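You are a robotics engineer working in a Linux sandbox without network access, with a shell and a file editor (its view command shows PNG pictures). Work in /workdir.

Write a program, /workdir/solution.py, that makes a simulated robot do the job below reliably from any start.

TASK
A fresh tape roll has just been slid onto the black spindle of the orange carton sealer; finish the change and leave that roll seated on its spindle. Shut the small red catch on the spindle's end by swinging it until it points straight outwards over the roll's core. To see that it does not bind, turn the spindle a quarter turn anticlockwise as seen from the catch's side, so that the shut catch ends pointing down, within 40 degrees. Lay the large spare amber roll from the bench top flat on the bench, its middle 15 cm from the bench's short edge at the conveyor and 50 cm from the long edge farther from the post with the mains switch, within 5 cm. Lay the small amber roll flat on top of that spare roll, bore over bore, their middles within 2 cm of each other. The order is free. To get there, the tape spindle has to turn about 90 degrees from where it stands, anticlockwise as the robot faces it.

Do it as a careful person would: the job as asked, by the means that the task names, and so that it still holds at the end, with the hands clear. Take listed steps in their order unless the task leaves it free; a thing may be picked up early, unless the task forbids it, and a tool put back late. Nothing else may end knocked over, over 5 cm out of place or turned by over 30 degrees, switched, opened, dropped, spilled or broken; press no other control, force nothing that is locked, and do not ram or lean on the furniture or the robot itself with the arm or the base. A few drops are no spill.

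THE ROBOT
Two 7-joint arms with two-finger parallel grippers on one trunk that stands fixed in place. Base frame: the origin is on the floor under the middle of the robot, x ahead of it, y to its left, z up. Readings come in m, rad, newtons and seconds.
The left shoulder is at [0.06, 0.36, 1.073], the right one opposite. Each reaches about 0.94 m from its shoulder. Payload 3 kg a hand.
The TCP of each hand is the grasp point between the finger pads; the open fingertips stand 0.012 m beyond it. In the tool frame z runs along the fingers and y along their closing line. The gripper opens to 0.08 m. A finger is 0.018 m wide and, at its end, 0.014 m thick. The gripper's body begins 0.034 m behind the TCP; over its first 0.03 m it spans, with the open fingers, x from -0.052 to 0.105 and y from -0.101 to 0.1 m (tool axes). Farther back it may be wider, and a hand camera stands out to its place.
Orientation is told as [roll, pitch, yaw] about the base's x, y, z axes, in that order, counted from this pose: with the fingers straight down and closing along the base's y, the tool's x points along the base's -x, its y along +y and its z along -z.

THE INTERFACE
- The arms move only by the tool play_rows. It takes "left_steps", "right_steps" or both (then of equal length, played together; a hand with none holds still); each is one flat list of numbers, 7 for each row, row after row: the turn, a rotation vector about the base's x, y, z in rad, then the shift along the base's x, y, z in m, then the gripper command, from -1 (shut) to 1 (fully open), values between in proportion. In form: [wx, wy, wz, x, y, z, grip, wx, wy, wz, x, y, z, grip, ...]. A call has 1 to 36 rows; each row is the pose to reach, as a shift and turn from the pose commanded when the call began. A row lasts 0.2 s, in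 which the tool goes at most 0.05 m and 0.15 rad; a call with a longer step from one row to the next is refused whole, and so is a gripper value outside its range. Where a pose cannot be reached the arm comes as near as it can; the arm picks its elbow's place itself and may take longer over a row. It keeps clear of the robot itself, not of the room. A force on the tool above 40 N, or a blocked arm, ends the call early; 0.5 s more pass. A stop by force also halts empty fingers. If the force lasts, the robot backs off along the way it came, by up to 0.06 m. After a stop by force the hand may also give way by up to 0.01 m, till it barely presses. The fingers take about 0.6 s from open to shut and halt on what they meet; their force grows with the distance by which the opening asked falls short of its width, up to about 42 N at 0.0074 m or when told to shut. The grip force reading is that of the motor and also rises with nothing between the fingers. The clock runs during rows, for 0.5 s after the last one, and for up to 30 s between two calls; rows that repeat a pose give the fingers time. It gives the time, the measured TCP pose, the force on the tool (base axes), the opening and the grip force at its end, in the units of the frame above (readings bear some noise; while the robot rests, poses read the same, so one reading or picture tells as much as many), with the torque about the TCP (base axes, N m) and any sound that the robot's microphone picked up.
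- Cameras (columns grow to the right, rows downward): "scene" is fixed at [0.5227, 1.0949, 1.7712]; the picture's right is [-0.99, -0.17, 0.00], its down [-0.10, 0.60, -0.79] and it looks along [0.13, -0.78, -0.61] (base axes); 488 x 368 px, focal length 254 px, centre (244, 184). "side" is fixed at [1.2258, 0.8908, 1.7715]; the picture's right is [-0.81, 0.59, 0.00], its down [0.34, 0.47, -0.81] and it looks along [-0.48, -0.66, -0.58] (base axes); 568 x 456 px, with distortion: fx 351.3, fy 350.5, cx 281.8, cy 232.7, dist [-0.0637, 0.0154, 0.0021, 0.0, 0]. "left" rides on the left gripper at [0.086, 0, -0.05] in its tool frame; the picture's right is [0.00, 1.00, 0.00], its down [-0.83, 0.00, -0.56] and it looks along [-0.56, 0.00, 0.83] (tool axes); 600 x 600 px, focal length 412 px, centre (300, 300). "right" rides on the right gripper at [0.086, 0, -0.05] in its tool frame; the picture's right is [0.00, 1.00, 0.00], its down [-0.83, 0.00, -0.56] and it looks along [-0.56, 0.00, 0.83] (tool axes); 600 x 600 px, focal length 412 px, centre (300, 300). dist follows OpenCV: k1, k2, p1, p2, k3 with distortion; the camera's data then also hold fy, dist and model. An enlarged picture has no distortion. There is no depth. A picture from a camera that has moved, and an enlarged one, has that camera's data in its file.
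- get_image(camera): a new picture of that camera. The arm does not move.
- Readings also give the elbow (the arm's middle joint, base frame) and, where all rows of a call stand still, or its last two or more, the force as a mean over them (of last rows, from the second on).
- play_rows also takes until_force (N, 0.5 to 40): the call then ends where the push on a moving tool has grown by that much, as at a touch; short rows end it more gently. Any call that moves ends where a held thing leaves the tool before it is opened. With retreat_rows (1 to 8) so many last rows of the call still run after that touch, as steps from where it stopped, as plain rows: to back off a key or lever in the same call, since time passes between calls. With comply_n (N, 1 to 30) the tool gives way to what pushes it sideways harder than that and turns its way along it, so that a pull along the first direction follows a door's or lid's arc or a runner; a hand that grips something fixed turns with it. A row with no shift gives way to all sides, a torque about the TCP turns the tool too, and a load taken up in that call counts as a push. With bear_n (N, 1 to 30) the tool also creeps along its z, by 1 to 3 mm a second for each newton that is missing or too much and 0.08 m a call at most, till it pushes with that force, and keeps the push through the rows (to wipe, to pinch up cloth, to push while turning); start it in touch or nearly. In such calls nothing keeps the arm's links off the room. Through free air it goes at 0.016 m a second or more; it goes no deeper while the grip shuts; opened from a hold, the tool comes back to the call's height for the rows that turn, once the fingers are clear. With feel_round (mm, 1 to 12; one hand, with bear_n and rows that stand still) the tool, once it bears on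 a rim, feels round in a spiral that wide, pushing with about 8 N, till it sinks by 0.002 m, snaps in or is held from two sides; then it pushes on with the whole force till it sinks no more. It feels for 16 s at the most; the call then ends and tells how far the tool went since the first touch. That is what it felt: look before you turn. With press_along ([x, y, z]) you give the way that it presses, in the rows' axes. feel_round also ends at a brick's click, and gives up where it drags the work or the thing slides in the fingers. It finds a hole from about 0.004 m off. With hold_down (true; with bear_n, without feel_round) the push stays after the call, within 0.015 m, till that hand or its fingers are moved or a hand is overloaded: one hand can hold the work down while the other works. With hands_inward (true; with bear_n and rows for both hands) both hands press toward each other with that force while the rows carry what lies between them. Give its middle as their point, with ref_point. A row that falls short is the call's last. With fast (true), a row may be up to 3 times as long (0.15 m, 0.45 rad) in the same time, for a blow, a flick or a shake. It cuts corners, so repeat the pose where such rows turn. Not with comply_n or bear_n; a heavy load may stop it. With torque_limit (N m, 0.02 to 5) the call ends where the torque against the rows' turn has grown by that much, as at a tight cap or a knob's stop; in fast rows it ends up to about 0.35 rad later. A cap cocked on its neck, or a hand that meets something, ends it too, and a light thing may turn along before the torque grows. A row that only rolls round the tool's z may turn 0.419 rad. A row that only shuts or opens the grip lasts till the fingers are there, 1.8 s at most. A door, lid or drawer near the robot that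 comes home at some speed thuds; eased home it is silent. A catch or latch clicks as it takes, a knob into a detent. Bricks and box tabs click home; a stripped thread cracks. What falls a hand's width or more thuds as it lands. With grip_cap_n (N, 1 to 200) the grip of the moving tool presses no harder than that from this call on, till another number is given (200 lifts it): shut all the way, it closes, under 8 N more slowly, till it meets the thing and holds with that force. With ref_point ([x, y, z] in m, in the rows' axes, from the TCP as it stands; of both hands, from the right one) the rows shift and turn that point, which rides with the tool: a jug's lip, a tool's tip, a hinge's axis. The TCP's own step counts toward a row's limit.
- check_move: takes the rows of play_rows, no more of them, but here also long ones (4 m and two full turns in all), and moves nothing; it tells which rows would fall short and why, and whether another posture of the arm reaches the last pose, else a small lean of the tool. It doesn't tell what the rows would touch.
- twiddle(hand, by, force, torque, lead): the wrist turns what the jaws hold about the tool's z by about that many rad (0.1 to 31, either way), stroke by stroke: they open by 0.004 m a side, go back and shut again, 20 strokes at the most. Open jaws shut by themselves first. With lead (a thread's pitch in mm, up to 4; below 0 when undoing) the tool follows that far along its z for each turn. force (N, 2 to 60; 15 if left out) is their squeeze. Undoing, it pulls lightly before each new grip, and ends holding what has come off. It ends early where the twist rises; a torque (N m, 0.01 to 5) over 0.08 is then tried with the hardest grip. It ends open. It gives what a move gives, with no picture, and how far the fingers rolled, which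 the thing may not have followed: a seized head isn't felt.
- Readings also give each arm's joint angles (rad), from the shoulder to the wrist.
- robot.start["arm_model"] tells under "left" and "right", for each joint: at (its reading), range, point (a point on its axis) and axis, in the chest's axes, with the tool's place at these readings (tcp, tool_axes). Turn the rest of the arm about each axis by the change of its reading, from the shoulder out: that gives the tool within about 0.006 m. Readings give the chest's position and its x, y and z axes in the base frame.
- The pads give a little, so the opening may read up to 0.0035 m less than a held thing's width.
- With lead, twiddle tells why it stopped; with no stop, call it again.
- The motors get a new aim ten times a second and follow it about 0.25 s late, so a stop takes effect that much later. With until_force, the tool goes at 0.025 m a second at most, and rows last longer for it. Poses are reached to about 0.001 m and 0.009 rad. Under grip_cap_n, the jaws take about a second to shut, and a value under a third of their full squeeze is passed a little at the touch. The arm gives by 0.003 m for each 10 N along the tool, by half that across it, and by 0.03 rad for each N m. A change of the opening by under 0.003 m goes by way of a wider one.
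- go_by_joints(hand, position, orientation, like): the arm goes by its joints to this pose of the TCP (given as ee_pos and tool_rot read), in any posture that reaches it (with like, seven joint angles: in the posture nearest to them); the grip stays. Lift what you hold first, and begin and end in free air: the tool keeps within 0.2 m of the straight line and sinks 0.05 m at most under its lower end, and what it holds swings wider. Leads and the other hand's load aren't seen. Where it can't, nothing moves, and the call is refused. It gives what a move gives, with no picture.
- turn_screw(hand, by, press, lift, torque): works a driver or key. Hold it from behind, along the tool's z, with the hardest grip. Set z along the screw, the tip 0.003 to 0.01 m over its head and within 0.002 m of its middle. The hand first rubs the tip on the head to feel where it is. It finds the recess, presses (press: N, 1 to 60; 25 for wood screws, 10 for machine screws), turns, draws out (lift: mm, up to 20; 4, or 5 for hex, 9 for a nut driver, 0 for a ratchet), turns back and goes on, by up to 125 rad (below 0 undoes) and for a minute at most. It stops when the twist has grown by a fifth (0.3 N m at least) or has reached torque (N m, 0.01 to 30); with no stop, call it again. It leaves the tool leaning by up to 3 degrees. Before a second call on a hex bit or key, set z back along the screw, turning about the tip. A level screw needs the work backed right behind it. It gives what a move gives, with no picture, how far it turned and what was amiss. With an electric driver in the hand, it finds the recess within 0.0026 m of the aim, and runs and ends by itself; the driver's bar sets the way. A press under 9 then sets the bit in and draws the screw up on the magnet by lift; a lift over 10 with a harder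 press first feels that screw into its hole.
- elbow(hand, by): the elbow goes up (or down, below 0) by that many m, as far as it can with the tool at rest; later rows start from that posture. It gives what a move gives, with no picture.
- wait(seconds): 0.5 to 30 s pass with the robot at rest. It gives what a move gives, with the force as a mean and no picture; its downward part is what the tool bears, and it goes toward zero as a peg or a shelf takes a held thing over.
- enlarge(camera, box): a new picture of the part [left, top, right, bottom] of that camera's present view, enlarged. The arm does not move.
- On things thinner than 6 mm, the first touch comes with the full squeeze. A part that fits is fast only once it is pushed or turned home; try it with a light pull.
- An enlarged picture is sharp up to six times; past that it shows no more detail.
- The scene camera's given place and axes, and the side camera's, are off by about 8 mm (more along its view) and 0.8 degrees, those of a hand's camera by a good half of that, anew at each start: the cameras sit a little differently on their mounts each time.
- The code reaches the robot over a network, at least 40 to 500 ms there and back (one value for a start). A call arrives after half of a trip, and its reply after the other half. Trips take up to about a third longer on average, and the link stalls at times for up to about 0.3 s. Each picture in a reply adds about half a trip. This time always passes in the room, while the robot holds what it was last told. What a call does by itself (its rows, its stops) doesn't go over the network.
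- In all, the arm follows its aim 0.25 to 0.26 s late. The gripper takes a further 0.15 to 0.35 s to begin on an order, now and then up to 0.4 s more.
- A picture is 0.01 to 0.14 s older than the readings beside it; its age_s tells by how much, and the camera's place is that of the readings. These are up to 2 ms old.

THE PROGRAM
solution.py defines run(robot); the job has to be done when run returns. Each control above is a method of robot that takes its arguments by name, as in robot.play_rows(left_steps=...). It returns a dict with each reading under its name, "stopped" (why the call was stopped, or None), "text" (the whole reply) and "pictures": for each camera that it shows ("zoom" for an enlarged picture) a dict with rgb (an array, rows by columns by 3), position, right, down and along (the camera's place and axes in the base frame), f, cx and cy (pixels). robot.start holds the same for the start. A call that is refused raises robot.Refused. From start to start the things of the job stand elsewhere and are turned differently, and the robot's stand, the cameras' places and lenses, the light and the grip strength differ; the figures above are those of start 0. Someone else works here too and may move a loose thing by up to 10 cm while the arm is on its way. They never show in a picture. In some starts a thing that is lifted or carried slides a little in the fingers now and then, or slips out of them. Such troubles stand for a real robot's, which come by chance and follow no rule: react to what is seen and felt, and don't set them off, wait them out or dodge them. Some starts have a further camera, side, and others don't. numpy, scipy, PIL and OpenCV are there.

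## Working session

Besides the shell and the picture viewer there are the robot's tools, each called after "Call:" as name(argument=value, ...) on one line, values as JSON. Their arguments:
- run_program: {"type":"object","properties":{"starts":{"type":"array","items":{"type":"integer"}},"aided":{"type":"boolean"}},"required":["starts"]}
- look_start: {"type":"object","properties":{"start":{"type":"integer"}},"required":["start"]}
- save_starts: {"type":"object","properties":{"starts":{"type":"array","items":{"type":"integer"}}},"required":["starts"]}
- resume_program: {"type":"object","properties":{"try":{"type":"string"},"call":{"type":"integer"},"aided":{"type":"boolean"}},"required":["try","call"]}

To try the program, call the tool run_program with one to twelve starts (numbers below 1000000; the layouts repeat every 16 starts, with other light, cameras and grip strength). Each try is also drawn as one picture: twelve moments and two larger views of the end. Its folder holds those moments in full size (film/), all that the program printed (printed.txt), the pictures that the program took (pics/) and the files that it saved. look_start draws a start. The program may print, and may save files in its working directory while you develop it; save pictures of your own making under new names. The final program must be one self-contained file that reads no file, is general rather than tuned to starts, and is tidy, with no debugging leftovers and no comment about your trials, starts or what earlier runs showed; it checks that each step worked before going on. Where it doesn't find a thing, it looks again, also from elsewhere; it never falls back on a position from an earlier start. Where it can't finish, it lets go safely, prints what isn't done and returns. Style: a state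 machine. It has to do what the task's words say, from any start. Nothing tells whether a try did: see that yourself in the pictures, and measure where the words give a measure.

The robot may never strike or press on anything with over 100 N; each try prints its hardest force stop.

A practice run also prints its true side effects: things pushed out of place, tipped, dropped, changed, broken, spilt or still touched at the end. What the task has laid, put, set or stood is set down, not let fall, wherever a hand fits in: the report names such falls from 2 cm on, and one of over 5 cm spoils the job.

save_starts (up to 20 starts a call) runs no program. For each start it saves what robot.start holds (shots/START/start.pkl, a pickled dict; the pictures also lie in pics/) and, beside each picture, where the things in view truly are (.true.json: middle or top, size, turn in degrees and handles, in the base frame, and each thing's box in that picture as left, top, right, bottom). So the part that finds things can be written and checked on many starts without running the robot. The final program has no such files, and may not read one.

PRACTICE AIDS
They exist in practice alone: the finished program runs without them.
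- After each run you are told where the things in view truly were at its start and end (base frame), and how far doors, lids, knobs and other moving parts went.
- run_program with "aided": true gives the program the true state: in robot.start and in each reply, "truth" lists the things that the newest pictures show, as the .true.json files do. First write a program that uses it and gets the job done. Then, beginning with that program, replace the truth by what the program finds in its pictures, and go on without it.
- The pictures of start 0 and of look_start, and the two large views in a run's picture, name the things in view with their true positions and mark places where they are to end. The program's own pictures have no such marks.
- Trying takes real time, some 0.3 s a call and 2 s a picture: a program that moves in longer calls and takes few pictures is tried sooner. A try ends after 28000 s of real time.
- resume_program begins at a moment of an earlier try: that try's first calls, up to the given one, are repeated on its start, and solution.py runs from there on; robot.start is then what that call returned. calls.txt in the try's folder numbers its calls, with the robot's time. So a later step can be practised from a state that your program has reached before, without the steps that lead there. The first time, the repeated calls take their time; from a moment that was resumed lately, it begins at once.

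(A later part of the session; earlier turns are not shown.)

```bash
cd /workdir && cat dev/part3.py
```

```text
# ------------------------------------------------------------------------- the job on the bench

def face_frame(normal, inward):
    side = unit(np.cross(inward, normal))
    return np.column_stack([side, np.cross(normal, side), normal])


def wall_hold(roll, lean=25 * DEG):
    """A roll's upper face in the tool frame when the fingers hold its wall, one in the bore."""
    normal = np.array([np.sin(lean), 0.0, -np.cos(lean)])
    return Face(roll, (roll.radius + BORE_RADIUS) / 2 * LEFT + GRIP_DEPTH * normal, normal)


def hand_pose(face, side, hold):
    """The pose of a hand that has this hold on the face, at the side that this angle names."""
    axes = face_frame(face.normal, -heading(side)) @ face_frame(hold.normal, LEFT).T
    return face.centre - axes @ hold.centre, axes


def viewing_axes(side, lean):
    return hand_pose(Face(LARGE, UP, UP), side, wall_hold(LARGE, lean))[1]


def crowding(room, wanted):
    """A cost that grows quickly as the room falls short of what is wanted."""
    return (np.maximum(wanted - room, 0) / 0.005) ** 2


def apart(points, others):
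    return norm((points - others)[..., :2])


def level_grid(middle, span, step):
    ticks = np.arange(-span, span + step / 2, step)
    return middle + np.array([(x, y, 0) for x in ticks for y in ticks])


class RollJob(StateMachine):
    """Lay the large spare roll at its place on the bench and the small roll on top of it."""

    LOOKOUTS = np.array([(0.42, 0.2, 0.23), (0.47, 0.1, 0.3), (0.37, 0.3, 0.3)])
    LOOKING_DOWN = FINGERS_DOWN @ turn(-0.05 * LEFT)
    ELBOW_UP = [-0.2, -0.3, -0.2, 1.8, 0.0, 1.6, -0.4]
    ELBOW_OUT = [-1.4, 0.8, 1.1, 2.3, -1.5, 0.9, -1.6]  # Keeps the wrist bent at a near roll.
    EASY_SIDE = 135 * DEG
    ABOVE_ALL = 0.22
    ABOVE_ROLL = 0.045
    LIFT = 0.02
    SLIDING_LIFT = 0.002
    BEARING_SQUEEZE = 25  # Newtons; the large roll's weight prises a weaker grip open.

    def __init__(self, arm):
        super().__init__(arm)
        self.bench = None
        self.faces = {}
        self.roll = self.side = self.hold = None
        self.at_roll = self.sliding = False
        self.way, self.target, self.stops, self.losses = [], None, 0, 0
        self.tried_sides = []

    def lookouts(self):
        """Views of the whole work area, from one place after another."""
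        for lookout in self.LOOKOUTS:
            self.arm.go(self.arm.shoulder + lookout, self.LOOKING_DOWN)
            yield self.arm.look()

    def begin(self):
        """Find the large roll, at whatever height the bench has."""
        for view in self.lookouts():
            planes = view.origin + np.outer(np.arange(0.4, 0.8, 0.03), -UP) + 0.3 * AHEAD
            face = find_large_face(view, UP, planes, 0.45)
            if face:
                self.faces[LARGE] = face
                return self.measure_roll
        raise Setback("the large roll is not in sight")

    def measure_roll(self):
        face = self.faces[LARGE]
        self.faces[LARGE] = self.arm.measure(face, [
            (face.centre + aside * LEFT, viewing_axes(side * DEG, lean * DEG), distance)
            for side, lean, distance, aside in ((300, 0, 0.36, 0.05), (250, 10, 0.45, 0.1),
                                                (200, 0, 0.36, 0.05), (115, 10, 0.3, 0.0),
                                                (135, 25, 0.38, 0.08))], 0.8)._replace(normal=UP)
        return self.measure_bench

    def measure_bench(self):
        for view in self.lookouts():
            self.bench = self.locate(view) and find_bench(view, list(self.faces.values()))
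            if self.bench:
                return self.choose_move
        raise Setback("the rolls and the bench's edges are not seen well")

    def locate(self, view):
        """Note where both rolls lie; False if the view doesn't show that."""
        large = find_spare_roll(view, self.faces[LARGE].centre, 0.4)
        small = large and (find_small_roll(view, large) or find_leaning_roll(view, large))
        if small:
            self.faces = {LARGE: large, SMALL: small}
        return bool(small)

    def inspect(self):
        """Look where the rolls lie now."""
        large, small = self.faces[LARGE].centre, self.faces[SMALL].centre
        axes = viewing_axes(self.EASY_SIDE, 25 * DEG)
        for target, distance in (((large + small) / 2, 0.34 + apart(large, small) / 2),
                                 (large, 0.55)):
            if self.locate(self.arm.look_at(target, axes, distance)):
                return self.choose_move
        if any(self.locate(view) for view in self.lookouts()):
            return self.choose_move
        raise Setback("the two rolls are not both seen")

    def choose_move(self):
        """Choose which roll goes where next; the small one is put aside if it is in the way."""
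        large, small = self.faces[LARGE], self.faces[SMALL]
        top = self.within_reach(self.bench.goal + ROLL_WIDTH * UP, wall_hold(SMALL),
                                Arm.EASY_STRETCH)
        goal = top - ROLL_WIDTH * UP
        stacked = small.centre[2] > large.centre[2] + ROLL_WIDTH / 4
        if apart(large.centre, goal) < 0.018 and apart(large.centre, self.bench.goal) < 0.035:
            if stacked and apart(small.centre, large.centre) < 0.01:
                return None
            self.roll, self.target = SMALL, large.centre + ROLL_WIDTH * UP
        elif not stacked and self.way_round(large, goal, small):
            self.roll, self.target = LARGE, goal
        else:
            self.roll, self.target = SMALL, self.parking_place()
        self.way = self.plan_way(stacked)
        self.side = self.best_side()
        return self.approach

    def within_reach(self, point, hold, stretch=Arm.MOST_STRETCH):
        """The point, drawn towards the robot until a roll with this hold can be brought there."""
        inward = unit((self.arm.shoulder - point) * [1, 1, 0])
        for place in point + np.outer(np.arange(0, 0.15, 0.002), inward):
            pose = hand_pose(Face(hold.roll, place, UP), self.EASY_SIDE, hold)
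            if self.arm.stretch(*pose) < stretch:
                return place
        raise Setback(f"the {hold.roll.name} cannot be brought near its place")

    def other_face(self):
        return self.faces[SMALL if self.roll is LARGE else LARGE]

    def way_round(self, face, end, other):
        """Two legs to the end that keep off the edges, the clutter and the other roll, or None."""
        start, radius = face.centre, face.roll.radius
        corners = level_grid((start + end) / 2, 0.2, 0.02)
        shares = np.linspace(0, 1, 25)[:, None, None]
        ways = np.vstack([start + shares * (corners - start), corners + shares * (end - corners)])
        room = apart(ways, other.centre) - other.roll.radius - radius
        cost = (1 + crowding(room, 0.03) + crowding(self.bench.from_edges(ways) - radius, 0.025)
                + crowding(self.bench.from_clutter(ways), 0.17) / 10)
        best = (cost[1:] * norm(np.diff(ways, axis=0))).sum(axis=0).argmin()
        if room[:, best].min() < min(0.015, room[0, best] - 0.002):
            return None
        return [corners[best], end]

    def parking_place(self):
        """A free place for the small roll, out of the large roll's way."""
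        places = level_grid(self.bench.goal, 0.4, 0.02)
        lane = np.linspace(self.faces[LARGE].centre, self.bench.goal, 20)[:, None]
        axes = viewing_axes(self.EASY_SIDE, 25 * DEG)
        stretch = np.array([self.arm.stretch(place, axes) for place in places])
        cost = (apart(places, self.faces[SMALL].centre) + crowding(-stretch, -Arm.EASY_STRETCH)
                + crowding(apart(places, lane).min(axis=0) - LARGE.radius - SMALL.radius, 0.05)
                + crowding(self.bench.from_edges(places) - SMALL.radius, 0.05)
                + crowding(self.bench.from_clutter(places), 0.17))
        return places[cost.argmin()]

    def plan_way(self, stacked):
        """The points that the roll's face is carried over, each as if it lay there."""
        face, other = self.faces[self.roll], self.other_face()
        on_top = np.append(self.target[:2], other.centre[2] + ROLL_WIDTH)
        if stacked:
            way = [on_top]
        elif self.target[2] < other.centre[2] + ROLL_WIDTH / 2:
            way = self.way_round(face, self.target, other) or [on_top]
        else:
            beside = LARGE.radius + SMALL.radius + 0.025
            way = [on_top]
            if apart(face.centre, other.centre) > beside + 0.02:
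                way.insert(0, other.centre + beside * unit(face.centre - other.centre))
        return way

    def best_side(self):
        """The side from which to take the roll: in reach, with the hand upright, with room for
        finger and hand, and away from sides that have just been tried in vain."""
        face, other, hold = self.faces[self.roll], self.other_face(), wall_hold(self.roll)
        bearing = np.arctan2(*(face.centre - self.arm.shoulder)[1::-1])

        def cost(side):
            position, axes = hand_pose(face, side, hold)
            finger = position - (self.roll.opening / 2 + 0.007) * axes[:, 1]
            hand = position + HAND_OUTLINE @ axes.T
            beside_other = face.centre[2] < other.centre[2] + ROLL_WIDTH / 2
            return (abs(side - self.EASY_SIDE) + 5 * axes[2, 2]
                    + sum(abs(side - tried) < 20 * DEG for tried in self.tried_sides)
                    + crowding(-self.arm.stretch(position, axes), -Arm.EASY_STRETCH)
                    + crowding(self.bench.from_edges(finger), 0.025)
                    + crowding(apart(finger, other.centre) - other.roll.radius, 0.03) * beside_other
                    + crowding(self.bench.from_clutter(hand).min(), 0.05) / 4
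                    + crowding(self.bench.from_short_edge(hand).min(), 0.0)
                    + crowding(hand[:, 2].min() - self.bench.goal[2], 0.03))

        return min(bearing + np.arange(80, 361, 5) * DEG, key=cost)

    def see_roll(self, tolerance):
        """Check that the chosen roll still lies where it was, and note its exact place."""
        known = self.faces[self.roll]
        parts = ["rim" if self.roll is LARGE else "core"]
        face, quality = fit_face(self.arm.look(), known, 2, parts)
        if quality < 0.65 or norm(face.centre - known.centre) > tolerance:
            raise Setback(f"the {self.roll.name} is not where it was")
        self.faces[self.roll] = face

    def grip_pose(self, height=0.0):
        position, axes = hand_pose(self.faces[self.roll], self.side, wall_hold(self.roll))
        return position + height * self.faces[self.roll].normal, axes

    def approach(self):
        """Come down over the roll, looking again on the way in case it has been moved."""
        self.tried_sides.append(self.side)
        self.arm.change_posture(*self.grip_pose(self.ABOVE_ALL), self.ELBOW_OUT)
        self.see_roll(0.012)
        self.arm.opening = self.roll.opening
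        self.arm.go(*self.grip_pose(self.ABOVE_ROLL), guard=8)
        self.see_roll(0.012)
        return self.grip

    def grip(self):
        """Lower one finger into the bore and the other outside, and close them on the wall.

        A grip that does not bear the large roll will slide it along the bench.
        """
        self.at_roll = True
        self.arm.go(*self.grip_pose(0.032), guard=5)
        self.arm.go(*self.grip_pose(), guard=5)
        self.see_roll(0.006)
        wall = self.roll.radius - BORE_RADIUS
        self.arm.shut_fingers((wall + 0.005, wall, 0.0))
        self.hold, self.stops = wall_hold(self.roll), 0
        self.sliding = self.roll is LARGE and (self.arm.squeeze < self.BEARING_SQUEEZE
                                               or self.losses > 1)
        return self.carry

    def lifted(self, point):
        return point + (self.SLIDING_LIFT if self.sliding else self.LIFT) * UP

    def held_face(self):
        return Face(self.roll, self.arm.position + self.arm.axes @ self.hold.centre,
                    self.arm.axes @ self.hold.normal)

    def see_hold(self):
        """See how the roll sits in the fingers now; gives the view and the roll's face."""
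        arm = self.arm
        if abs(arm.gap - (self.roll.radius - BORE_RADIUS)) > 0.007:
            raise Setback(f"the {self.roll.name} is not in the fingers")
        view = arm.look()
        freedoms = 5 if self.roll is LARGE else 4  # Only the heavy roll can sag between the pads.
        hold, quality = fit_face(view.of_held_thing(arm.position, arm.axes), self.hold, freedoms)
        if quality < 0.45 or hold.centre @ hold.normal < GRIP_DEPTH / 4:
            raise Setback(f"the {self.roll.name} has shifted in the fingers")
        self.hold = hold
        return view, self.held_face()

    def carry(self):
        """One step of the way: level the roll at the next point's height, or travel there."""
        view, face = self.see_hold()
        if not self.way:
            return self.set_down if self.over_target(view, face) else self.carry
        point, start_side = self.lifted(self.way[0]), self.side
        travel = abs(point[2] - face.centre[2]) < 0.006 and face.normal[2] > np.cos(5 * DEG)
        end = point if travel else np.append(face.centre[:2], point[2])
        shift = self.within_reach(end, self.hold) - face.centre
        swing = (self.EASY_SIDE - start_side) * travel

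        def path(share):
            normal = unit(face.normal + share * (UP - face.normal))
            return hand_pose(Face(self.roll, face.centre + share * shift, normal),
                             start_side + share * swing, self.hold)

        arrived = self.arm.follow(path, norm(shift) + abs(swing) * norm(self.hold.centre),
                                  abs(swing) + norm(UP - face.normal),
                                  guard=10 if travel and not self.sliding else 25)
        self.side += wrap(np.arctan2(*-self.arm.axes[1::-1, 1]) - self.side)
        self.stops += not arrived
        if self.stops > 3:
            raise Setback(f"the {self.roll.name} keeps meeting something")
        if arrived and travel:
            self.way.pop(0)
        return self.carry

    def over_target(self, view, face):
        """Whether the roll hangs over where it is to lie; if not, the way leads on to there."""
        if self.target[2] > self.faces[LARGE].centre[2] + ROLL_WIDTH / 2:
            large = find_spare_roll(view, self.faces[LARGE].centre, 0.12)
            if not large:
                raise Setback("the large roll is not under the small one")
            self.faces[LARGE], self.target = large, large.centre + ROLL_WIDTH * UP
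        above = self.within_reach(self.lifted(self.target), self.hold)
        if apart(face.centre, above) > 0.004 or face.normal[2] < np.cos(5 * DEG):
            self.way = [self.target]
        return not self.way

    def set_down(self):
        self.let_go()
        self.tried_sides = []
        return self.inspect

    def let_go(self):
        """Set down what is held where it lies firm, open the fingers and rise clear."""
        arm = self.arm
        if self.hold and arm.gap > 0.004:
            held, large = self.held_face().centre, self.faces[LARGE].centre
            if (self.roll is SMALL and held[2] > large[2] + ROLL_WIDTH
                    and 0.02 < apart(held, large) < LARGE.radius + SMALL.radius):
                above = self.within_reach(np.append(large[:2], held[2]), self.hold)
                arm.move(arm.position + above - held, guard=10)
            weight = max(-arm.force[2], 0)
            if not arm.move(arm.position - 0.1 * UP, guard=float(4 + 0.3 * weight)):
                arm.move(arm.position - (0.0005 + 0.0003 * max(-arm.force[2], 0)) * UP)
            arm.set_fingers(self.roll.opening)
        if self.hold:
            place = np.append(self.held_face().centre[:2], self.bench.goal[2])
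            self.faces[self.roll], self.hold = Face(self.roll, place, UP), None
        if self.at_roll:
            arm.go(arm.position + 0.04 * UP, guard=15)
            self.at_roll = False
        if self.bench:
            rise = self.bench.goal[2] + self.ABOVE_ALL - 0.02 - arm.position[2]
            with suppress(Setback):
                arm.go(arm.position + max(rise, 0) * UP)
        arm.opening = FULL_GAP

    def recover(self):
        """Let go, and bring the arm back to a free posture, however it has become bent."""
        self.losses += bool(self.hold) and self.roll is LARGE
        self.let_go()
        self.arm.change_posture(self.arm.shoulder + self.LOOKOUTS[0], self.LOOKING_DOWN,
                                self.ELBOW_UP)
        return self.inspect if self.bench else self.begin


def run(robot):
    left, right = Arm(robot, "left"), Arm(robot, "right")
    try:
        for arm, outward in ((right, -0.02), (left, 0.09)):
            arm.go(arm.position + (arm.shoulder[1] + outward - arm.position[1]) * LEFT)
    except (Setback, robot.Refused) as setback:
        print(f"Nothing is done, as the hands do not get clear of the post: {setback}")
        return
    if not SpindleJob(right).run():
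        print("Not done: shutting the catch and turning the spindle until the catch points down.")
    if not RollJob(left).run():
        print("Not done: laying the large spare roll at its place with the small roll on top.")
```

```bash
cd /workdir && python3 - <<'E'
import glob
for d in sorted(glob.glob('runs/037_*')+glob.glob('runs/040_*')):
    L=[l.split() for l in open(d+'/calls.txt')]
    t=[0]+[float(l[1]) for l in L]
    dt=[round(t[i+1]-t[i],1) for i in range(len(L))]
    print(d[5:], dt[19:29], '|', dt[33:43])
E
cat > dev/stub_text.py <<'E'
def run(robot):
    print(robot.start["text"] if "text" in robot.start else "")
    print({k: v for k, v in robot.start.items() if k.startswith("right_") or k == "stopped"})
E
cp dev/stub_text.py solution.py
```

```text
037_start300000 [3.0, 3.3, 2.0, 1.7, 1.7, 6.4, 1.3, 4.6, 1.9, 1.6] | [3.6, 3.3, 2.1, 2.1, 1.7, 2.0, 1.3, 4.2, 1.9, 1.6]
037_start311121 [2.8, 3.1, 1.9, 1.5, 1.5, 6.3, 1.2, 4.4, 1.7, 1.5] | [3.3, 2.9, 1.9, 1.5, 1.5, 6.3, 1.1, 4.1, 1.9, 1.5]
037_start322242 [2.9, 3.0, 1.8, 2.0, 2.2, 1.8, 1.2, 4.6, 2.9, 1.6] | [3.5, 3.0, 2.0, 1.5, 2.9, 1.8, 2.0, 4.2, 2.6, 1.6]
037_start333363 [3.1, 3.3, 2.1, 1.7, 2.2, 1.8, 1.3, 4.7, 2.0, 1.8] | [3.6, 3.0, 1.9, 2.2, 1.6, 6.6, 1.2, 4.3, 2.1, 1.6]
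037_start344484 [2.6, 3.0, 1.7, 1.4, 1.4, 6.2, 0.9, 4.4, 1.6, 1.4] | [3.3, 2.8, 1.7, 1.4, 1.4, 4.4, 0.9, 4.0, 1.8, 1.4]
037_start355605 [2.7, 3.0, 1.6, 1.9, 1.8, 1.6, 1.0, 4.4, 1.8, 1.3] | [3.2, 2.8, 1.8, 1.9, 2.6, 1.8, 1.0, 3.7, 2.6, 1.4]
037_start366726 [2.8, 2.9, 1.6, 1.5, 1.4, 6.3, 1.1, 4.4, 1.9, 1.4] | [3.5, 2.8, 1.7, 2.0, 2.2, 1.8, 1.1, 4.0, 1.7, 1.4]
037_start377847 [3.0, 3.1, 2.1, 2.2, 2.2, 1.8, 1.3, 4.7, 3.1, 1.6] | [3.6, 3.2, 2.0, 1.8, 1.7, 2.4, 1.3, 4.4, 2.4, 1.7]
037_start388968 [3.0, 2.9, 2.0, 1.6, 2.2, 1.7, 1.2, 4.6, 2.8, 1.6] | [3.7, 2.9, 2.0, 1.6, 3.0, 1.8, 1.2, 4.2, 3.0, 1.6]
037_start400089 [2.6, 2.9, 1.8, 1.4, 1.3, 1.8, 1.0, 4.4, 1.8, 1.4] | [3.2, 2.8, 1.8, 1.4, 2.1, 1.8, 1.0, 4.0, 1.8, 1.6]
037_start411210 [2.6, 2.8, 1.8, 1.4, 2.2, 1.8, 1.0, 4.4, 2.5, 1.6] | [3.3, 3.0, 1.6, 1.4, 2.8, 1.8, 1.0, 4.0, 2.4, 1.4]
037_start422331 [3.0, 3.4, 2.1, 1.7, 2.5, 1.9, 1.3, 4.8, 2.5, 1.7] | [3.8, 3.1, 2.1, 1.8, 2.2, 6.6, 1.3, 4.4, 2.9, 1.7]
040_start433452 [2.9, 3.1, 2.0, 1.7, 1.6, 1.8, 1.3, 4.6, 2.9, 1.6] | [3.6, 3.3, 1.9, 2.2, 2.1, 2.1, 1.2, 4.3, 2.0, 1.6]
040_start444573 [2.9, 3.0, 1.9, 1.6, 2.3, 1.7, 1.2, 4.6, 2.8, 1.5] | [3.6, 3.0, 2.0, 1.5, 2.8, 2.0, 1.2, 4.1, 2.7, 1.6]
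040_start455694 [3.3, 3.2, 2.2, 1.8, 1.7, 1.9, 1.4, 4.8, 2.1, 1.8] | [3.9, 3.1, 2.2, 2.0, 1.8, 6.6, 1.4, 4.3, 2.2, 1.9]
040_start466815 [2.7, 3.0, 1.6, 1.4, 1.9, 1.8, 1.1, 4.4, 2.2, 1.5] | [3.2, 2.8, 1.7, 1.4, 2.1, 1.8, 1.0, 4.0, 2.1, 1.4]
040_start477936 [2.7, 3.0, 1.9, 1.9, 2.1, 1.8, 1.1, 4.4, 1.9, 1.4] | [3.5, 2.8, 1.9, 1.9, 2.0, 1.8, 1.1, 4.0, 2.7, 1.5]
040_start489064 [2.8, 3.0, 1.8, 1.6, 1.7, 6.3, 1.2, 4.6, 2.0, 1.6] | [3.5, 3.1, 1.9, 2.1, 2.8, 1.8, 1.2, 4.1, 2.8, 1.7]
040_start500189 [2.6, 3.1, 1.6, 1.4, 2.0, 1.8, 1.0, 4.5, 1.8, 1.5] | [3.3, 3.0, 1.9, 1.9, 2.7, 1.8, 1.1, 4.0, 2.6, 1.4]
040_start511311 [2.7, 3.0, 1.6, 1.4, 1.9, 6.2, 1.0, 4.5, 2.2, 1.4] | [3.2, 3.1, 1.8, 1.9, 2.7, 1.8, 1.0, 4.1, 2.7, 1.4]
```

Call:
resume_program(try="040_start455694", call=39)

```text
start 455694: the program ran to its end; ended at 103 s after 0 calls; force stops 0; side effects: roll catch is still touched; picture: runs/041_start455694/film.png
truly, at the start (base frame, m): tape roll catch middle [0.775, -0.409, 1.318], turned to 100.0 degrees (shut 0.0, open 120.0); tape spindle middle [0.824, -0.429, 1.311], turned to 0.0 degrees (shut 0.0, open 360.0); spare machine tape roll middle [0.595, 0.398, 0.74], turned -35.0 degrees; hand tape roll middle [0.576, 0.666, 0.74], turned 92.0 degrees; mains isolator middle [0.267, 0.02, 1.125], turned to 45.0 degrees (shut -45.0, open 45.0)
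truly, at the end (base frame, m): tape roll catch middle [0.775, -0.4, 1.309], turned to 1.1 degrees (shut 0.0, open 120.0); tape spindle middle [0.824, -0.429, 1.311], turned to 4.0 degrees (shut 0.0, open 360.0); spare machine tape roll middle [0.595, 0.398, 0.74], turned -35.0 degrees; hand tape roll middle [0.576, 0.666, 0.74], turned 92.0 degrees; large tape roll middle [0.823, -0.429, 1.309], turned 90.0 degrees; tape applying roller middle [0.819, -0.546, 0.976], turned to 0.0 degrees (shut 0.0, open 360.0); pressure wheel middle [0.676, -0.466, 0.946], turned to 0.0 degrees (shut 0.0, open 360.0); pressure wheel middle [0.676, -0.586, 0.946], turned to 0.0 degrees (shut 0.0, open 360.0)
truly, parts that move: tape roll catch turns from 0 (shut) to 120 (open) degrees: 100 at the start, -0 to 100.6 on the way, 1.1 at the end; tape spindle turns from 0 (shut) to 360 (open) degrees: 0 at the start, 0 to 4 on the way, 4 at the end; mains isolator turns from -45 (shut) to 45 (open) degrees: 45 at the start, 45 to 45 on the way, 45 at the end; pressure wheel turns from 0 (shut) to 360 (open) degrees: 0 at the start, 0 to 0 on the way, 0 at the end; pressure wheel turns from 0 (shut) to 360 (open) degrees: 0 at the start, 0 to 0 on the way, 0 at the end; tape applying roller turns from 0 (shut) to 360 (open) degrees: 0 at the start, 0 to 0 on the way, 0 at the end; pressure wheel turns from 0 (shut) to 360 (open) degrees: 0 at the start, 0 to 0 on the way, 0 at the end
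time_s: 102.6
left_ee_pos: [0.4519, 0.4505, 1.4346]
left_tool_rot: [0.0, 0.0, 0.0]
left_ft_force: [0.4, 0.2, -0.9]
left_mean force: [0.06, 0.04, -0.04]
left_moment: [-0.02, -0.02, 0.04]
left_finger_gap: 0.08
left_finger_force: 0.0
left_joint angles: [0.15, -0.251, -0.279, 1.356, -0.077, 2.026, -0.155]
left_elbow: [0.0591, 0.3847, 1.3989]
right_ee_pos: [0.7627, -0.4034, 1.309]
right_tool_rot: [-1.569, 0.049, 1.57]
right_ft_force: [-0.5, 0.1, 2.8]
right_mean force: [0.36, -0.13, 2.51]
right_moment: [-0.05, -0.02, 0.01]
right_finger_gap: 0.0058
right_finger_force: 3.2
right_joint angles: [1.834, -1.412, -1.23, 1.883, -2.532, 0.686, -0.483]
right_elbow: [0.2149, -0.6383, 1.1483]
right joints allow a turn about the tool's z of: [2.793, -4.363]
chest position: [-0.0001, -0.0002, 1.0731]
chest axes: [[1.0, 0.0, 0.0001], [0.0, 1.0, 0.0], [-0.0001, 0.0, 1.0]]
{'stopped': None, 'right_ee_pos': [0.7627, -0.4034, 1.309], 'right_tool_rot': [-1.569, 0.049, 1.57], 'right_ft_force': [-0.5, 0.1, 2.8], 'right_mean force': [0.36, -0.13, 2.51], 'right_moment': [-0.05, -0.02, 0.01], 'right_finger_gap': 0.0058, 'right_finger_force': 3.2, 'right_joint angles': [1.834, -1.412, -1.23, 1.883, -2.532, 0.686, -0.483], 'right_elbow': [0.2149, -0.6383, 1.1483]}
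```

```bash
cd /workdir && cp dev/good_037.py solution.py && ls -dt runs/* | head -2 && cat $(ls -dt runs/* | head -1)/printed.txt && tail -8 $(ls -dt runs/* | head -1)/calls.txt
```

```text
runs/041_start455694
runs/040_start433452
time_s: 102.6
left_ee_pos: [0.4519, 0.4505, 1.4346]
left_tool_rot: [0.0, 0.0, 0.0]
left_ft_force: [0.4, 0.2, -0.9]
left_mean force: [0.06, 0.04, -0.04]
left_moment: [-0.02, -0.02, 0.04]
left_finger_gap: 0.08
left_finger_force: 0.0
left_joint angles: [0.15, -0.251, -0.279, 1.356, -0.077, 2.026, -0.155]
left_elbow: [0.0591, 0.3847, 1.3989]
right_ee_pos: [0.7627, -0.4034, 1.309]
right_tool_rot: [-1.569, 0.049, 1.57]
right_ft_force: [-0.5, 0.1, 2.8]
right_mean force: [0.36, -0.13, 2.51]
right_moment: [-0.05, -0.02, 0.01]
right_finger_gap: 0.0058
right_finger_force: 3.2
right_joint angles: [1.834, -1.412, -1.23, 1.883, -2.532, 0.686, -0.483]
right_elbow: [0.2149, -0.6383, 1.1483]
right joints allow a turn about the tool's z of: [2.793, -4.363]
chest position: [-0.0001, -0.0002, 1.0731]
chest axes: [[1.0, 0.0, 0.0001], [0.0, 1.0, 0.0], [-0.0001, 0.0, 1.0]]
{'stopped': None, 'right_ee_pos': [0.7627, -0.4034, 1.309], 'right_tool_rot': [-1.569, 0.049, 1.57], 'right_ft_force': [-0.5, 0.1, 2.8], 'right_mean force': [0.36, -0.13, 2.51], 'right_moment': [-0.05, -0.02, 0.01], 'right_finger_gap': 0.0058, 'right_finger_force': 3.2, 'right_joint angles': [1.834, -1.412, -1.23, 1.883, -2.532, 0.686, -0.483], 'right_elbow': [0.2149, -0.6383, 1.1483]}
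32 82.9 s play_rows
33 83.1 s get_image
34 86.9 s play_rows
35 90.1 s play_rows
36 92.0 s play_rows
37 94.5 s play_rows
38 96.3 s play_rows
39 102.6 s play_rows
```

```bash
cd /workdir && cp dev/stub_text.py solution.py
```

```text
(no output)
```

Call:
resume_program(try="040_start455694", call=118)

```text
start 455694: the program ran to its end; ended at 296 s after 0 calls; force stops 0; side effects: none; picture: runs/042_start455694/film.png
truly, at the start (base frame, m): tape roll catch middle [0.775, -0.409, 1.318], turned to 100.0 degrees (shut 0.0, open 120.0); tape spindle middle [0.824, -0.429, 1.311], turned to 0.0 degrees (shut 0.0, open 360.0); spare machine tape roll middle [0.595, 0.398, 0.74], turned -35.0 degrees; hand tape roll middle [0.576, 0.666, 0.74], turned 92.0 degrees; mains isolator middle [0.267, 0.02, 1.125], turned to 45.0 degrees (shut -45.0, open 45.0)
truly, at the end (base frame, m): tape roll catch middle [0.775, -0.43, 1.281], turned to 0.1 degrees (shut 0.0, open 120.0); tape spindle middle [0.824, -0.429, 1.311], turned to 90.8 degrees (shut 0.0, open 360.0); spare machine tape roll middle [0.88, 0.417, 0.74], turned -23.0 degrees; hand tape roll middle [0.879, 0.416, 0.788], turned 98.0 degrees; large tape roll middle [0.823, -0.43, 1.309], turned 90.0 degrees; pressure wheel middle [0.676, -0.466, 0.946], turned to 0.0 degrees (shut 0.0, open 360.0); steel roller middle [0.804, 0.23, 0.691], turned to 0.0 degrees (shut 0.0, open 360.0); pressure wheel middle [0.676, -0.586, 0.946], turned to 0.0 degrees (shut 0.0, open 360.0); tape applying roller middle [0.819, -0.546, 0.976], turned to 0.0 degrees (shut 0.0, open 360.0); steel roller middle [0.804, 0.165, 0.691], turned to 0.0 degrees (shut 0.0, open 360.0)
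truly, parts that move: tape roll catch turns from 0 (shut) to 120 (open) degrees: 100 at the start, 0 to 100 on the way, 0.1 at the end; tape spindle turns from 0 (shut) to 360 (open) degrees: 0 at the start, 0 to 90.8 on the way, 90.8 at the end; mains isolator turns from -45 (shut) to 45 (open) degrees: 45 at the start, 45 to 45 on the way, 45 at the end; tape applying roller turns from 0 (shut) to 360 (open) degrees: 0 at the start, 0 to 0 on the way, 0 at the end; pressure wheel turns from 0 (shut) to 360 (open) degrees: 0 at the start, 0 to 0 on the way, 0 at the end; pressure wheel turns from 0 (shut) to 360 (open) degrees: 0 at the start, 0 to 0 on the way, 0 at the end; pressure wheel turns from 0 (shut) to 360 (open) degrees: 0 at the start, 0 to 0 on the way, 0 at the end; steel roller turns from 0 (shut) to 360 (open) degrees: 0 at the start, 0 to 0 on the way, 0 at the end
taken
{'stopped': None, 'right_ee_pos': [0.6087, -0.4371, 1.3133], 'right_tool_rot': [-1.74, 0.864, 1.349], 'right_ft_force': [-0.4, 0.5, 0.0], 'right_moment': [-0.03, 0.0, 0.0], 'right_finger_gap': 0.08, 'right_finger_force': 0.1, 'right_joint angles': [1.332, -1.388, -1.089, 2.374, -2.62, 0.744, -1.028], 'right_elbow': [0.0573, -0.6696, 1.1666]}
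```

```bash
cd /workdir && cp dev/good_037.py solution.py && python3 - <<'E'
import glob
def dts(d):
    L=[l.split() for l in open(d+'/calls.txt')]
    t=[0]+[float(l[1]) for l in L]
    return [(i+1,L[i][3][:4],round(t[i+1]-t[i],1)) for i in range(len(L))]
ds=['runs/040_start455694','runs/037_start300000','runs/040_start433452','runs/037_start422331']
A=[dts(d) for d in ds]
for i in range(max(map(len,A))):
    print(*[f"{str(a[i]) if i<len(a) else '':24}" for a in A])
E
```

```text
(1, 'play', 3.4)         (1, 'play', 2.8)         (1, 'play', 2.9)         (1, 'play', 2.4)        
(2, 'play', 3.4)         (2, 'play', 3.7)         (2, 'play', 3.6)         (2, 'play', 3.5)        
(3, 'go_b', 4.1)         (3, 'go_b', 4.2)         (3, 'go_b', 4.1)         (3, 'go_b', 4.4)        
(4, 'play', 1.4)         (4, 'play', 1.2)         (4, 'play', 1.3)         (4, 'play', 1.4)        
(5, 'get_', 0.5)         (5, 'get_', 0.4)         (5, 'get_', 0.3)         (5, 'get_', 0.4)        
(6, 'play', 3.9)         (6, 'play', 3.0)         (6, 'play', 3.6)         (6, 'play', 3.4)        
(7, 'get_', 0.5)         (7, 'get_', 0.4)         (7, 'get_', 0.3)         (7, 'get_', 0.4)        
(8, 'play', 4.0)         (8, 'play', 3.6)         (8, 'play', 3.7)         (8, 'play', 3.8)        
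(9, 'get_', 0.5)         (9, 'get_', 0.4)         (9, 'get_', 0.3)         (9, 'get_', 0.4)        
(10, 'play', 4.2)        (10, 'play', 3.2)        (10, 'play', 3.3)        (10, 'play', 3.5)       
(11, 'get_', 0.5)        (11, 'get_', 0.3)        (11, 'get_', 0.3)        (11, 'get_', 0.4)       
(12, 'play', 6.1)        (12, 'play', 5.4)        (12, 'play', 5.3)        (12, 'play', 5.7)       
(13, 'get_', 0.5)        (13, 'get_', 0.3)        (13, 'get_', 0.3)        (13, 'get_', 0.4)       
(14, 'play', 4.3)        (14, 'play', 4.1)        (14, 'play', 3.9)        (14, 'play', 4.1)       
(15, 'get_', 0.5)        (15, 'get_', 0.3)        (15, 'get_', 0.4)        (15, 'get_', 0.4)       
(16, 'play', 3.0)        (16, 'play', 3.4)        (16, 'play', 2.9)        (16, 'play', 3.2)       
(17, 'get_', 0.8)        (17, 'get_', 0.3)        (17, 'get_', 0.4)        (17, 'get_', 0.4)       
(18, 'play', 5.0)        (18, 'play', 4.9)        (18, 'play', 4.8)        (18, 'play', 4.9)       
(19, 'get_', 0.4)        (19, 'get_', 0.3)        (19, 'get_', 0.4)        (19, 'get_', 0.5)       
(20, 'play', 3.3)        (20, 'play', 3.0)        (20, 'play', 2.9)        (20, 'play', 3.0)       
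(21, 'play', 3.2)        (21, 'play', 3.3)        (21, 'play', 3.1)        (21, 'play', 3.4)       
(22, 'play', 2.2)        (22, 'play', 2.0)        (22, 'play', 2.0)        (22, 'play', 2.1)       
(23, 'play', 1.8)        (23, 'play', 1.7)        (23, 'play', 1.7)        (23, 'play', 1.7)       
(24, 'play', 1.7)        (24, 'play', 1.7)        (24, 'play', 1.6)        (24, 'play', 2.5)       
(25, 'play', 1.9)        (25, 'play', 6.4)        (25, 'play', 1.8)        (25, 'play', 1.9)       
(26, 'play', 1.4)        (26, 'play', 1.3)        (26, 'play', 1.3)        (26, 'play', 1.3)       
(27, 'play', 4.8)        (27, 'play', 4.6)        (27, 'play', 4.6)        (27, 'play', 4.8)       
(28, 'play', 2.1)        (28, 'play', 1.9)        (28, 'play', 2.9)        (28, 'play', 2.5)       
(29, 'play', 1.8)        (29, 'play', 1.6)        (29, 'play', 1.6)        (29, 'play', 1.7)       
(30, 'play', 3.1)        (30, 'play', 2.9)        (30, 'play', 2.9)        (30, 'play', 3.0)       
(31, 'get_', 0.6)        (31, 'get_', 0.4)        (31, 'get_', 0.3)        (31, 'get_', 0.4)       
(32, 'play', 5.0)        (32, 'play', 4.8)        (32, 'play', 4.9)        (32, 'play', 4.9)       
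(33, 'get_', 0.4)        (33, 'get_', 0.4)        (33, 'get_', 0.3)        (33, 'get_', 0.4)       
(34, 'play', 3.9)        (34, 'play', 3.6)        (34, 'play', 3.6)        (34, 'play', 3.8)       
(35, 'play', 3.1)        (35, 'play', 3.3)        (35, 'play', 3.3)        (35, 'play', 3.1)       
(36, 'play', 2.2)        (36, 'play', 2.1)        (36, 'play', 1.9)        (36, 'play', 2.1)       
(37, 'play', 2.0)        (37, 'play', 2.1)        (37, 'play', 2.2)        (37, 'play', 1.8)       
(38, 'play', 1.8)        (38, 'play', 1.7)        (38, 'play', 2.1)        (38, 'play', 2.2)       
(39, 'play', 6.6)        (39, 'play', 2.0)        (39, 'play', 2.1)        (39, 'play', 6.6)       
(40, 'play', 1.4)        (40, 'play', 1.3)        (40, 'play', 1.2)        (40, 'play', 1.3)       
(41, 'play', 4.3)        (41, 'play', 4.2)        (41, 'play', 4.3)        (41, 'play', 4.4)       
(42, 'play', 2.2)        (42, 'play', 1.9)        (42, 'play', 2.0)        (42, 'play', 2.9)       
(43, 'play', 1.9)        (43, 'play', 1.6)        (43, 'play', 1.6)        (43, 'play', 1.7)       
(44, 'play', 3.4)        (44, 'play', 3.3)        (44, 'play', 3.1)        (44, 'play', 3.4)       
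(45, 'get_', 0.6)        (45, 'get_', 0.4)        (45, 'get_', 0.3)        (45, 'get_', 0.3)       
(46, 'play', 5.0)        (46, 'play', 4.8)        (46, 'play', 4.9)        (46, 'play', 5.0)       
(47, 'get_', 0.5)        (47, 'get_', 0.4)        (47, 'get_', 0.3)        (47, 'get_', 0.4)       
(48, 'play', 2.4)        (48, 'play', 2.1)        (48, 'play', 2.2)        (48, 'play', 2.4)       
(49, 'play', 2.7)        (49, 'play', 3.2)        (49, 'play', 3.4)        (49, 'play', 3.5)       
(50, 'get_', 0.5)        (50, 'get_', 0.4)        (50, 'get_', 0.3)        (50, 'get_', 0.4)       
(51, 'play', 6.3)        (51, 'play', 5.7)        (51, 'play', 5.9)        (51, 'play', 5.7)       
(52, 'get_', 0.6)        (52, 'get_', 0.4)        (52, 'get_', 0.3)        (52, 'get_', 0.4)       
(53, 'play', 3.7)        (53, 'play', 3.4)        (53, 'play', 3.5)        (53, 'play', 3.5)       
(54, 'get_', 0.4)        (54, 'get_', 0.4)        (54, 'get_', 0.3)        (54, 'get_', 0.4)       
(55, 'play', 3.7)        (55, 'play', 3.4)        (55, 'play', 3.5)        (55, 'play', 3.6)       
(56, 'get_', 0.4)        (56, 'get_', 0.4)        (56, 'get_', 0.3)        (56, 'get_', 0.4)       
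(57, 'play', 4.9)        (57, 'play', 4.6)        (57, 'play', 4.7)        (57, 'play', 4.8)       
(58, 'get_', 0.5)        (58, 'get_', 0.4)        (58, 'get_', 0.3)        (58, 'get_', 0.4)       
(59, 'play', 2.9)        (59, 'play', 2.6)        (59, 'play', 2.7)        (59, 'play', 2.7)       
(60, 'get_', 0.4)        (60, 'get_', 0.4)        (60, 'get_', 0.3)        (60, 'get_', 0.4)       
(61, 'play', 7.6)        (61, 'play', 7.5)        (61, 'play', 7.5)        (61, 'play', 7.5)       
(62, 'get_', 0.5)        (62, 'get_', 0.3)        (62, 'get_', 0.3)        (62, 'get_', 0.5)       
(63, 'go_b', 5.9)        (63, 'go_b', 4.0)        (63, 'go_b', 4.5)        (63, 'go_b', 4.8)       
(64, 'get_', 0.5)        (64, 'get_', 0.3)        (64, 'get_', 0.3)        (64, 'get_', 0.5)       
(65, 'play', 5.1)        (65, 'play', 4.9)        (65, 'play', 4.9)        (65, 'play', 4.9)       
(66, 'play', 4.6)        (66, 'play', 4.7)        (66, 'play', 4.7)        (66, 'play', 4.6)       
(67, 'get_', 0.6)        (67, 'get_', 0.4)        (67, 'get_', 0.3)        (67, 'get_', 0.3)       
(68, 'play', 2.2)        (68, 'play', 1.8)        (68, 'play', 1.8)        (68, 'play', 2.0)       
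(69, 'play', 2.6)        (69, 'play', 2.5)        (69, 'play', 2.5)        (69, 'play', 2.5)       
(70, 'get_', 0.5)        (70, 'get_', 0.3)        (70, 'get_', 0.3)        (70, 'get_', 0.5)       
(71, 'play', 2.4)        (71, 'play', 2.3)        (71, 'play', 2.3)        (71, 'play', 2.3)       
(72, 'play', 2.0)        (72, 'play', 2.0)        (72, 'play', 2.6)        (72, 'play', 2.4)       
(73, 'play', 2.0)        (73, 'play', 1.9)        (73, 'play', 1.8)        (73, 'play', 2.0)       
(74, 'play', 1.4)        (74, 'play', 1.3)        (74, 'play', 1.3)        (74, 'play', 1.3)       
(75, 'get_', 0.5)        (75, 'get_', 0.3)        (75, 'get_', 0.4)        (75, 'get_', 0.4)       
(76, 'play', 5.6)        (76, 'play', 1.7)        (76, 'play', 6.2)        (76, 'play', 3.0)       
(77, 'play', 5.2)        (77, 'get_', 0.3)        (77, 'get_', 0.4)        (77, 'get_', 0.4)       
(78, 'play', 5.3)        (78, 'play', 2.1)        (78, 'play', 7.0)        (78, 'play', 4.8)       
(79, 'get_', 0.5)        (79, 'get_', 0.3)        (79, 'get_', 0.4)        (79, 'get_', 0.4)       
(80, 'play', 1.9)        (80, 'play', 6.4)        (80, 'play', 1.7)        (80, 'play', 4.8)       
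(81, 'get_', 0.5)        (81, 'play', 6.0)        (81, 'play', 1.3)        (81, 'get_', 0.4)       
(82, 'play', 2.0)        (82, 'get_', 0.4)        (82, 'play', 2.8)        (82, 'play', 2.3)       
(83, 'play', 1.4)        (83, 'play', 1.6)        (83, 'play', 2.8)        (83, 'play', 1.4)       
(84, 'play', 2.6)        (84, 'play', 1.2)        (84, 'play', 2.5)        (84, 'play', 4.1)       
(85, 'play', 3.0)        (85, 'play', 2.1)        (85, 'play', 3.2)        (85, 'play', 3.0)       
(86, 'play', 2.7)        (86, 'play', 2.8)        (86, 'get_', 0.4)        (86, 'play', 2.7)       
(87, 'play', 3.6)        (87, 'play', 2.5)        (87, 'go_b', 3.2)        (87, 'play', 3.5)       
(88, 'get_', 0.5)        (88, 'play', 2.6)        (88, 'get_', 0.3)        (88, 'get_', 0.4)       
(89, 'go_b', 4.3)        (89, 'get_', 0.4)        (89, 'play', 4.9)        (89, 'go_b', 4.1)       
(90, 'get_', 0.6)        (90, 'go_b', 3.3)        (90, 'play', 4.7)        (90, 'get_', 0.4)       
(91, 'play', 5.9)        (91, 'get_', 0.3)        (91, 'get_', 0.3)        (91, 'play', 5.7)       
(92, 'play', 4.6)        (92, 'play', 4.9)        (92, 'play', 1.9)        (92, 'play', 4.8)       
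(93, 'get_', 0.5)        (93, 'play', 4.4)        (93, 'play', 2.4)        (93, 'get_', 0.4)       
(94, 'play', 2.1)        (94, 'get_', 0.4)        (94, 'get_', 0.4)        (94, 'play', 1.9)       
(95, 'play', 2.6)        (95, 'play', 1.8)        (95, 'play', 2.2)        (95, 'play', 2.5)       
(96, 'get_', 0.5)        (96, 'play', 2.5)        (96, 'play', 2.0)        (96, 'get_', 0.5)       
(97, 'play', 2.6)        (97, 'get_', 0.4)        (97, 'play', 1.9)        (97, 'play', 2.3)       
(98, 'play', 2.2)        (98, 'play', 2.2)        (98, 'play', 1.3)        (98, 'play', 2.2)       
(99, 'play', 2.2)        (99, 'play', 1.9)        (99, 'get_', 0.3)        (99, 'play', 1.9)       
(100, 'play', 1.4)       (100, 'play', 2.1)       (100, 'play', 2.1)       (100, 'play', 1.3)      
(101, 'get_', 0.5)       (101, 'play', 1.2)       (101, 'get_', 0.3)       (101, 'get_', 0.4)      
(102, 'play', 2.3)       (102, 'get_', 0.4)       (102, 'play', 5.3)       (102, 'play', 2.2)      
(103, 'get_', 0.5)       (103, 'play', 2.1)       (103, 'play', 4.8)       (103, 'get_', 0.4)      
(104, 'play', 5.9)       (104, 'get_', 0.3)       (104, 'get_', 0.4)       (104, 'play', 5.8)      
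(105, 'play', 5.5)       (105, 'play', 5.1)       (105, 'play', 3.3)       (105, 'play', 5.3)      
(106, 'get_', 0.6)       (106, 'get_', 0.4)       (106, 'get_', 0.3)       (106, 'get_', 0.4)      
(107, 'play', 3.5)       (107, 'play', 3.3)       (107, 'play', 5.1)       (107, 'play', 3.4)      
(108, 'get_', 0.4)       (108, 'get_', 0.3)       (108, 'play', 4.6)       (108, 'get_', 0.4)      
(109, 'play', 5.4)       (109, 'play', 5.1)       (109, 'get_', 0.4)       (109, 'play', 5.1)      
(110, 'play', 4.9)       (110, 'play', 4.7)       (110, 'play', 2.2)       (110, 'play', 4.8)      
(111, 'get_', 0.5)       (111, 'get_', 0.4)       (111, 'play', 1.3)       (111, 'get_', 0.4)      
(112, 'play', 2.6)       (112, 'play', 2.3)       (112, 'play', 2.1)       (112, 'play', 2.4)      
(113, 'play', 1.4)       (113, 'play', 1.2)       (113, 'play', 2.8)       (113, 'play', 1.4)      
(114, 'play', 2.3)       (114, 'play', 1.9)       (114, 'play', 2.3)       (114, 'play', 2.5)      
(115, 'play', 3.0)       (115, 'play', 2.8)       (115, 'play', 1.8)       (115, 'play', 2.9)      
(116, 'play', 2.4)       (116, 'play', 2.3)       (116, 'get_', 0.3)       (116, 'play', 2.3)      
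(117, 'play', 2.0)       (117, 'play', 1.7)                                (117, 'play', 1.9)      
(118, 'get_', 0.5)       (118, 'get_', 0.3)                                (118, 'get_', 0.4)      
```

```bash
cd /workdir && cat > dev/stub_text.py <<'E'
def run(robot):
    print([l for l in robot.start["text"].splitlines() if not l.startswith(("right", "chest"))])
    print("stopped:", robot.start.get("stopped"))
E
cp dev/stub_text.py solution.py; cat dev/debug.py | head -60
```

```text
# ---- development wrapper
_run = run
def run(robot):
    import pickle, traceback
    np.set_printoptions(precision=4, suppress=True, linewidth=220)
    log = open('log.txt', 'w')
    def say(*a):
        print(*a, file=log); log.flush()
    T = {}
    gi = robot.get_image
    class Proxy:
        def __getattr__(s, n): return getattr(robot, n)
        def get_image(s, **k):
            r = gi(**k)
            T.update({t['name']: t for t in r.get('truth', [])})
            if k['camera'] == 'left':
                say('      pic', [(t['name'][:5], t['centre'], t['tilt']) for t in r.get('truth', []) if t['name'] in ('spare machine tape roll', 'hand tape roll')])
            return r
        def go_by_joints(s, **k):
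            try:
                r = robot.go_by_joints(**k)
            except robot.Refused as e:
                say('      JOINTS refused', e); raise
            h = k['hand']
            say('      JOINTS %s %.1f' % (h[0], r['time_s']), r[h + '_ee_pos'], 'q', r[h + '_joint angles'], 'elbow', r[h + '_elbow'], r['stopped'] or '')
            open('replies.txt', 'a').write(r['text'] + '\n=====\n')
            return r
        def play_rows(s, **k):
            r = robot.play_rows(**k); h = 'left' if 'left_steps' in k else 'right'
            heard = [l for l in r['text'].split('\n') if l.startswith('heard')]
            say('      %s %.1f' % (h[0], r['time_s']), len(k[h + '_steps']) // 7, {a: b for a, b in k.items() if 'steps' not in a}, r[h + '_ee_pos'], 'F', r[h + '_ft_force'], 'M', r[h + '_moment'], 'gap', r[h + '_finger_gap'], r[h + '_finger_force'], 'q', r[h + '_joint angles'], (r['stopped'] or '')[:110], heard or '')
            open('replies.txt', 'a').write(r['text'] + '\n=====\n')
            return r
    def wrapstate(cls, name):
        f = getattr(cls, name)
        def g(self):
            say(name)
            try:
                return f(self)
            except Setback as e:
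                say('   SETBACK', e); raise
            finally:
                if cls is RollJob:
                    say('   =', [(r.name[:5], (v.centre - 0.024 * v.normal).round(4).tolist(), round(float(np.degrees(np.arccos(min(1, v.normal[2])))), 1)) for r, v in {**self.faces, **({self.roll: self.held_face()} if self.hold else {})}.items()], 'side', self.side and round(self.side / DEG), 'hold', self.hold and ((self.hold.centre - wall_hold(self.roll).centre) * 1000).round(1), [w.round(3).tolist() for w in self.way] if name == 'choose_move' else '')
                elif name == 'inspect' and self.spindle:
                    say('   =', self.face.centre, self.spindle.angle / DEG, self.spindle.opening / DEG)
        g.__name__ = name
        setattr(cls, name, g)
    for n in 'begin measure_roll measure_bench inspect choose_move approach grip carry set_down recover'.split(): wrapstate(RollJob, n)
    for n in 'begin find_roll measure_roll inspect shut_catch turn_spindle recover'.split(): wrapstate(SpindleJob, n)
    if SKIP_SPINDLE: SpindleJob.run = lambda self: True
    _run(Proxy())
```

Call:
resume_program(try="037_start300000", call=76)

```text
start 300000: the program ran to its end; ended at 168 s after 0 calls; force stops 0; side effects: spare roll is still touched; picture: runs/043_start300000/film.png
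truly, at the start (base frame, m): tape roll catch middle [0.775, -0.359, 1.318], turned to 100.0 degrees (shut 0.0, open 120.0); tape spindle middle [0.824, -0.379, 1.311], turned to 0.0 degrees (shut 0.0, open 360.0); spare machine tape roll middle [0.635, 0.425, 0.74], turned -23.0 degrees; hand tape roll middle [0.666, 0.633, 0.74], turned -2.0 degrees; mains isolator middle [0.267, 0.07, 1.125], turned to 45.0 degrees (shut -45.0, open 45.0)
truly, at the end (base frame, m): tape roll catch middle [0.775, -0.379, 1.281], turned to 0.0 degrees (shut 0.0, open 120.0); tape spindle middle [0.824, -0.379, 1.311], turned to 90.1 degrees (shut 0.0, open 360.0); spare machine tape roll middle [0.639, 0.444, 0.74], turned -25.0 degrees; hand tape roll middle [0.666, 0.633, 0.74], turned -2.0 degrees; large tape roll middle [0.823, -0.38, 1.309], turned 90.0 degrees; steel roller middle [0.804, 0.28, 0.691], turned to 0.0 degrees (shut 0.0, open 360.0); steel roller middle [0.804, 0.215, 0.691], turned to 0.0 degrees (shut 0.0, open 360.0); pressure wheel middle [0.676, -0.416, 0.946], turned to 0.0 degrees (shut 0.0, open 360.0); pressure wheel middle [0.676, -0.536, 0.946], turned to 0.0 degrees (shut 0.0, open 360.0); steel roller middle [0.804, 0.15, 0.691], turned to 0.0 degrees (shut 0.0, open 360.0); tape applying roller middle [0.819, -0.496, 0.976], turned to 0.0 degrees (shut 0.0, open 360.0)
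truly, parts that move: tape roll catch turns from 0 (shut) to 120 (open) degrees: 100 at the start, -0 to 100.8 on the way, 0 at the end; tape spindle turns from 0 (shut) to 360 (open) degrees: 0 at the start, 0 to 90.1 on the way, 90.1 at the end; mains isolator turns from -45 (shut) to 45 (open) degrees: 45 at the start, 45 to 45 on the way, 45 at the end; tape applying roller turns from 0 (shut) to 360 (open) degrees: 0 at the start, 0 to 0 on the way, 0 at the end; pressure wheel turns from 0 (shut) to 360 (open) degrees: 0 at the start, 0 to 0 on the way, 0 at the end; pressure wheel turns from 0 (shut) to 360 (open) degrees: 0 at the start, 0 to 0 on the way, 0 at the end; pressure wheel turns from 0 (shut) to 360 (open) degrees: 0 at the start, 0 to 0 on the way, 0 at the end; steel roller turns from 0 (shut) to 360 (open) degrees: 0 at the start, 0 to 0 on the way, 0 at the end
['time_s: 167.6', 'left_ee_pos: [0.5908, 0.4956, 0.7529]', 'left_tool_rot: [0.004, 0.436, -2.366]', 'left_ft_force: [-1.9, -1.2, -3.8]', 'left_moment: [-0.48, -0.22, -0.45]', 'left_finger_gap: 0.0693', 'left_finger_force: 23.6', 'left_joint angles: [1.93, -0.915, -2.241, 2.199, -1.915, 0.737, -1.258]', 'left_elbow: [0.2194, 0.6023, 1.2262]', "left joints allow a turn about the tool's z of: [2.443, -3.665]"]
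stopped: None
```

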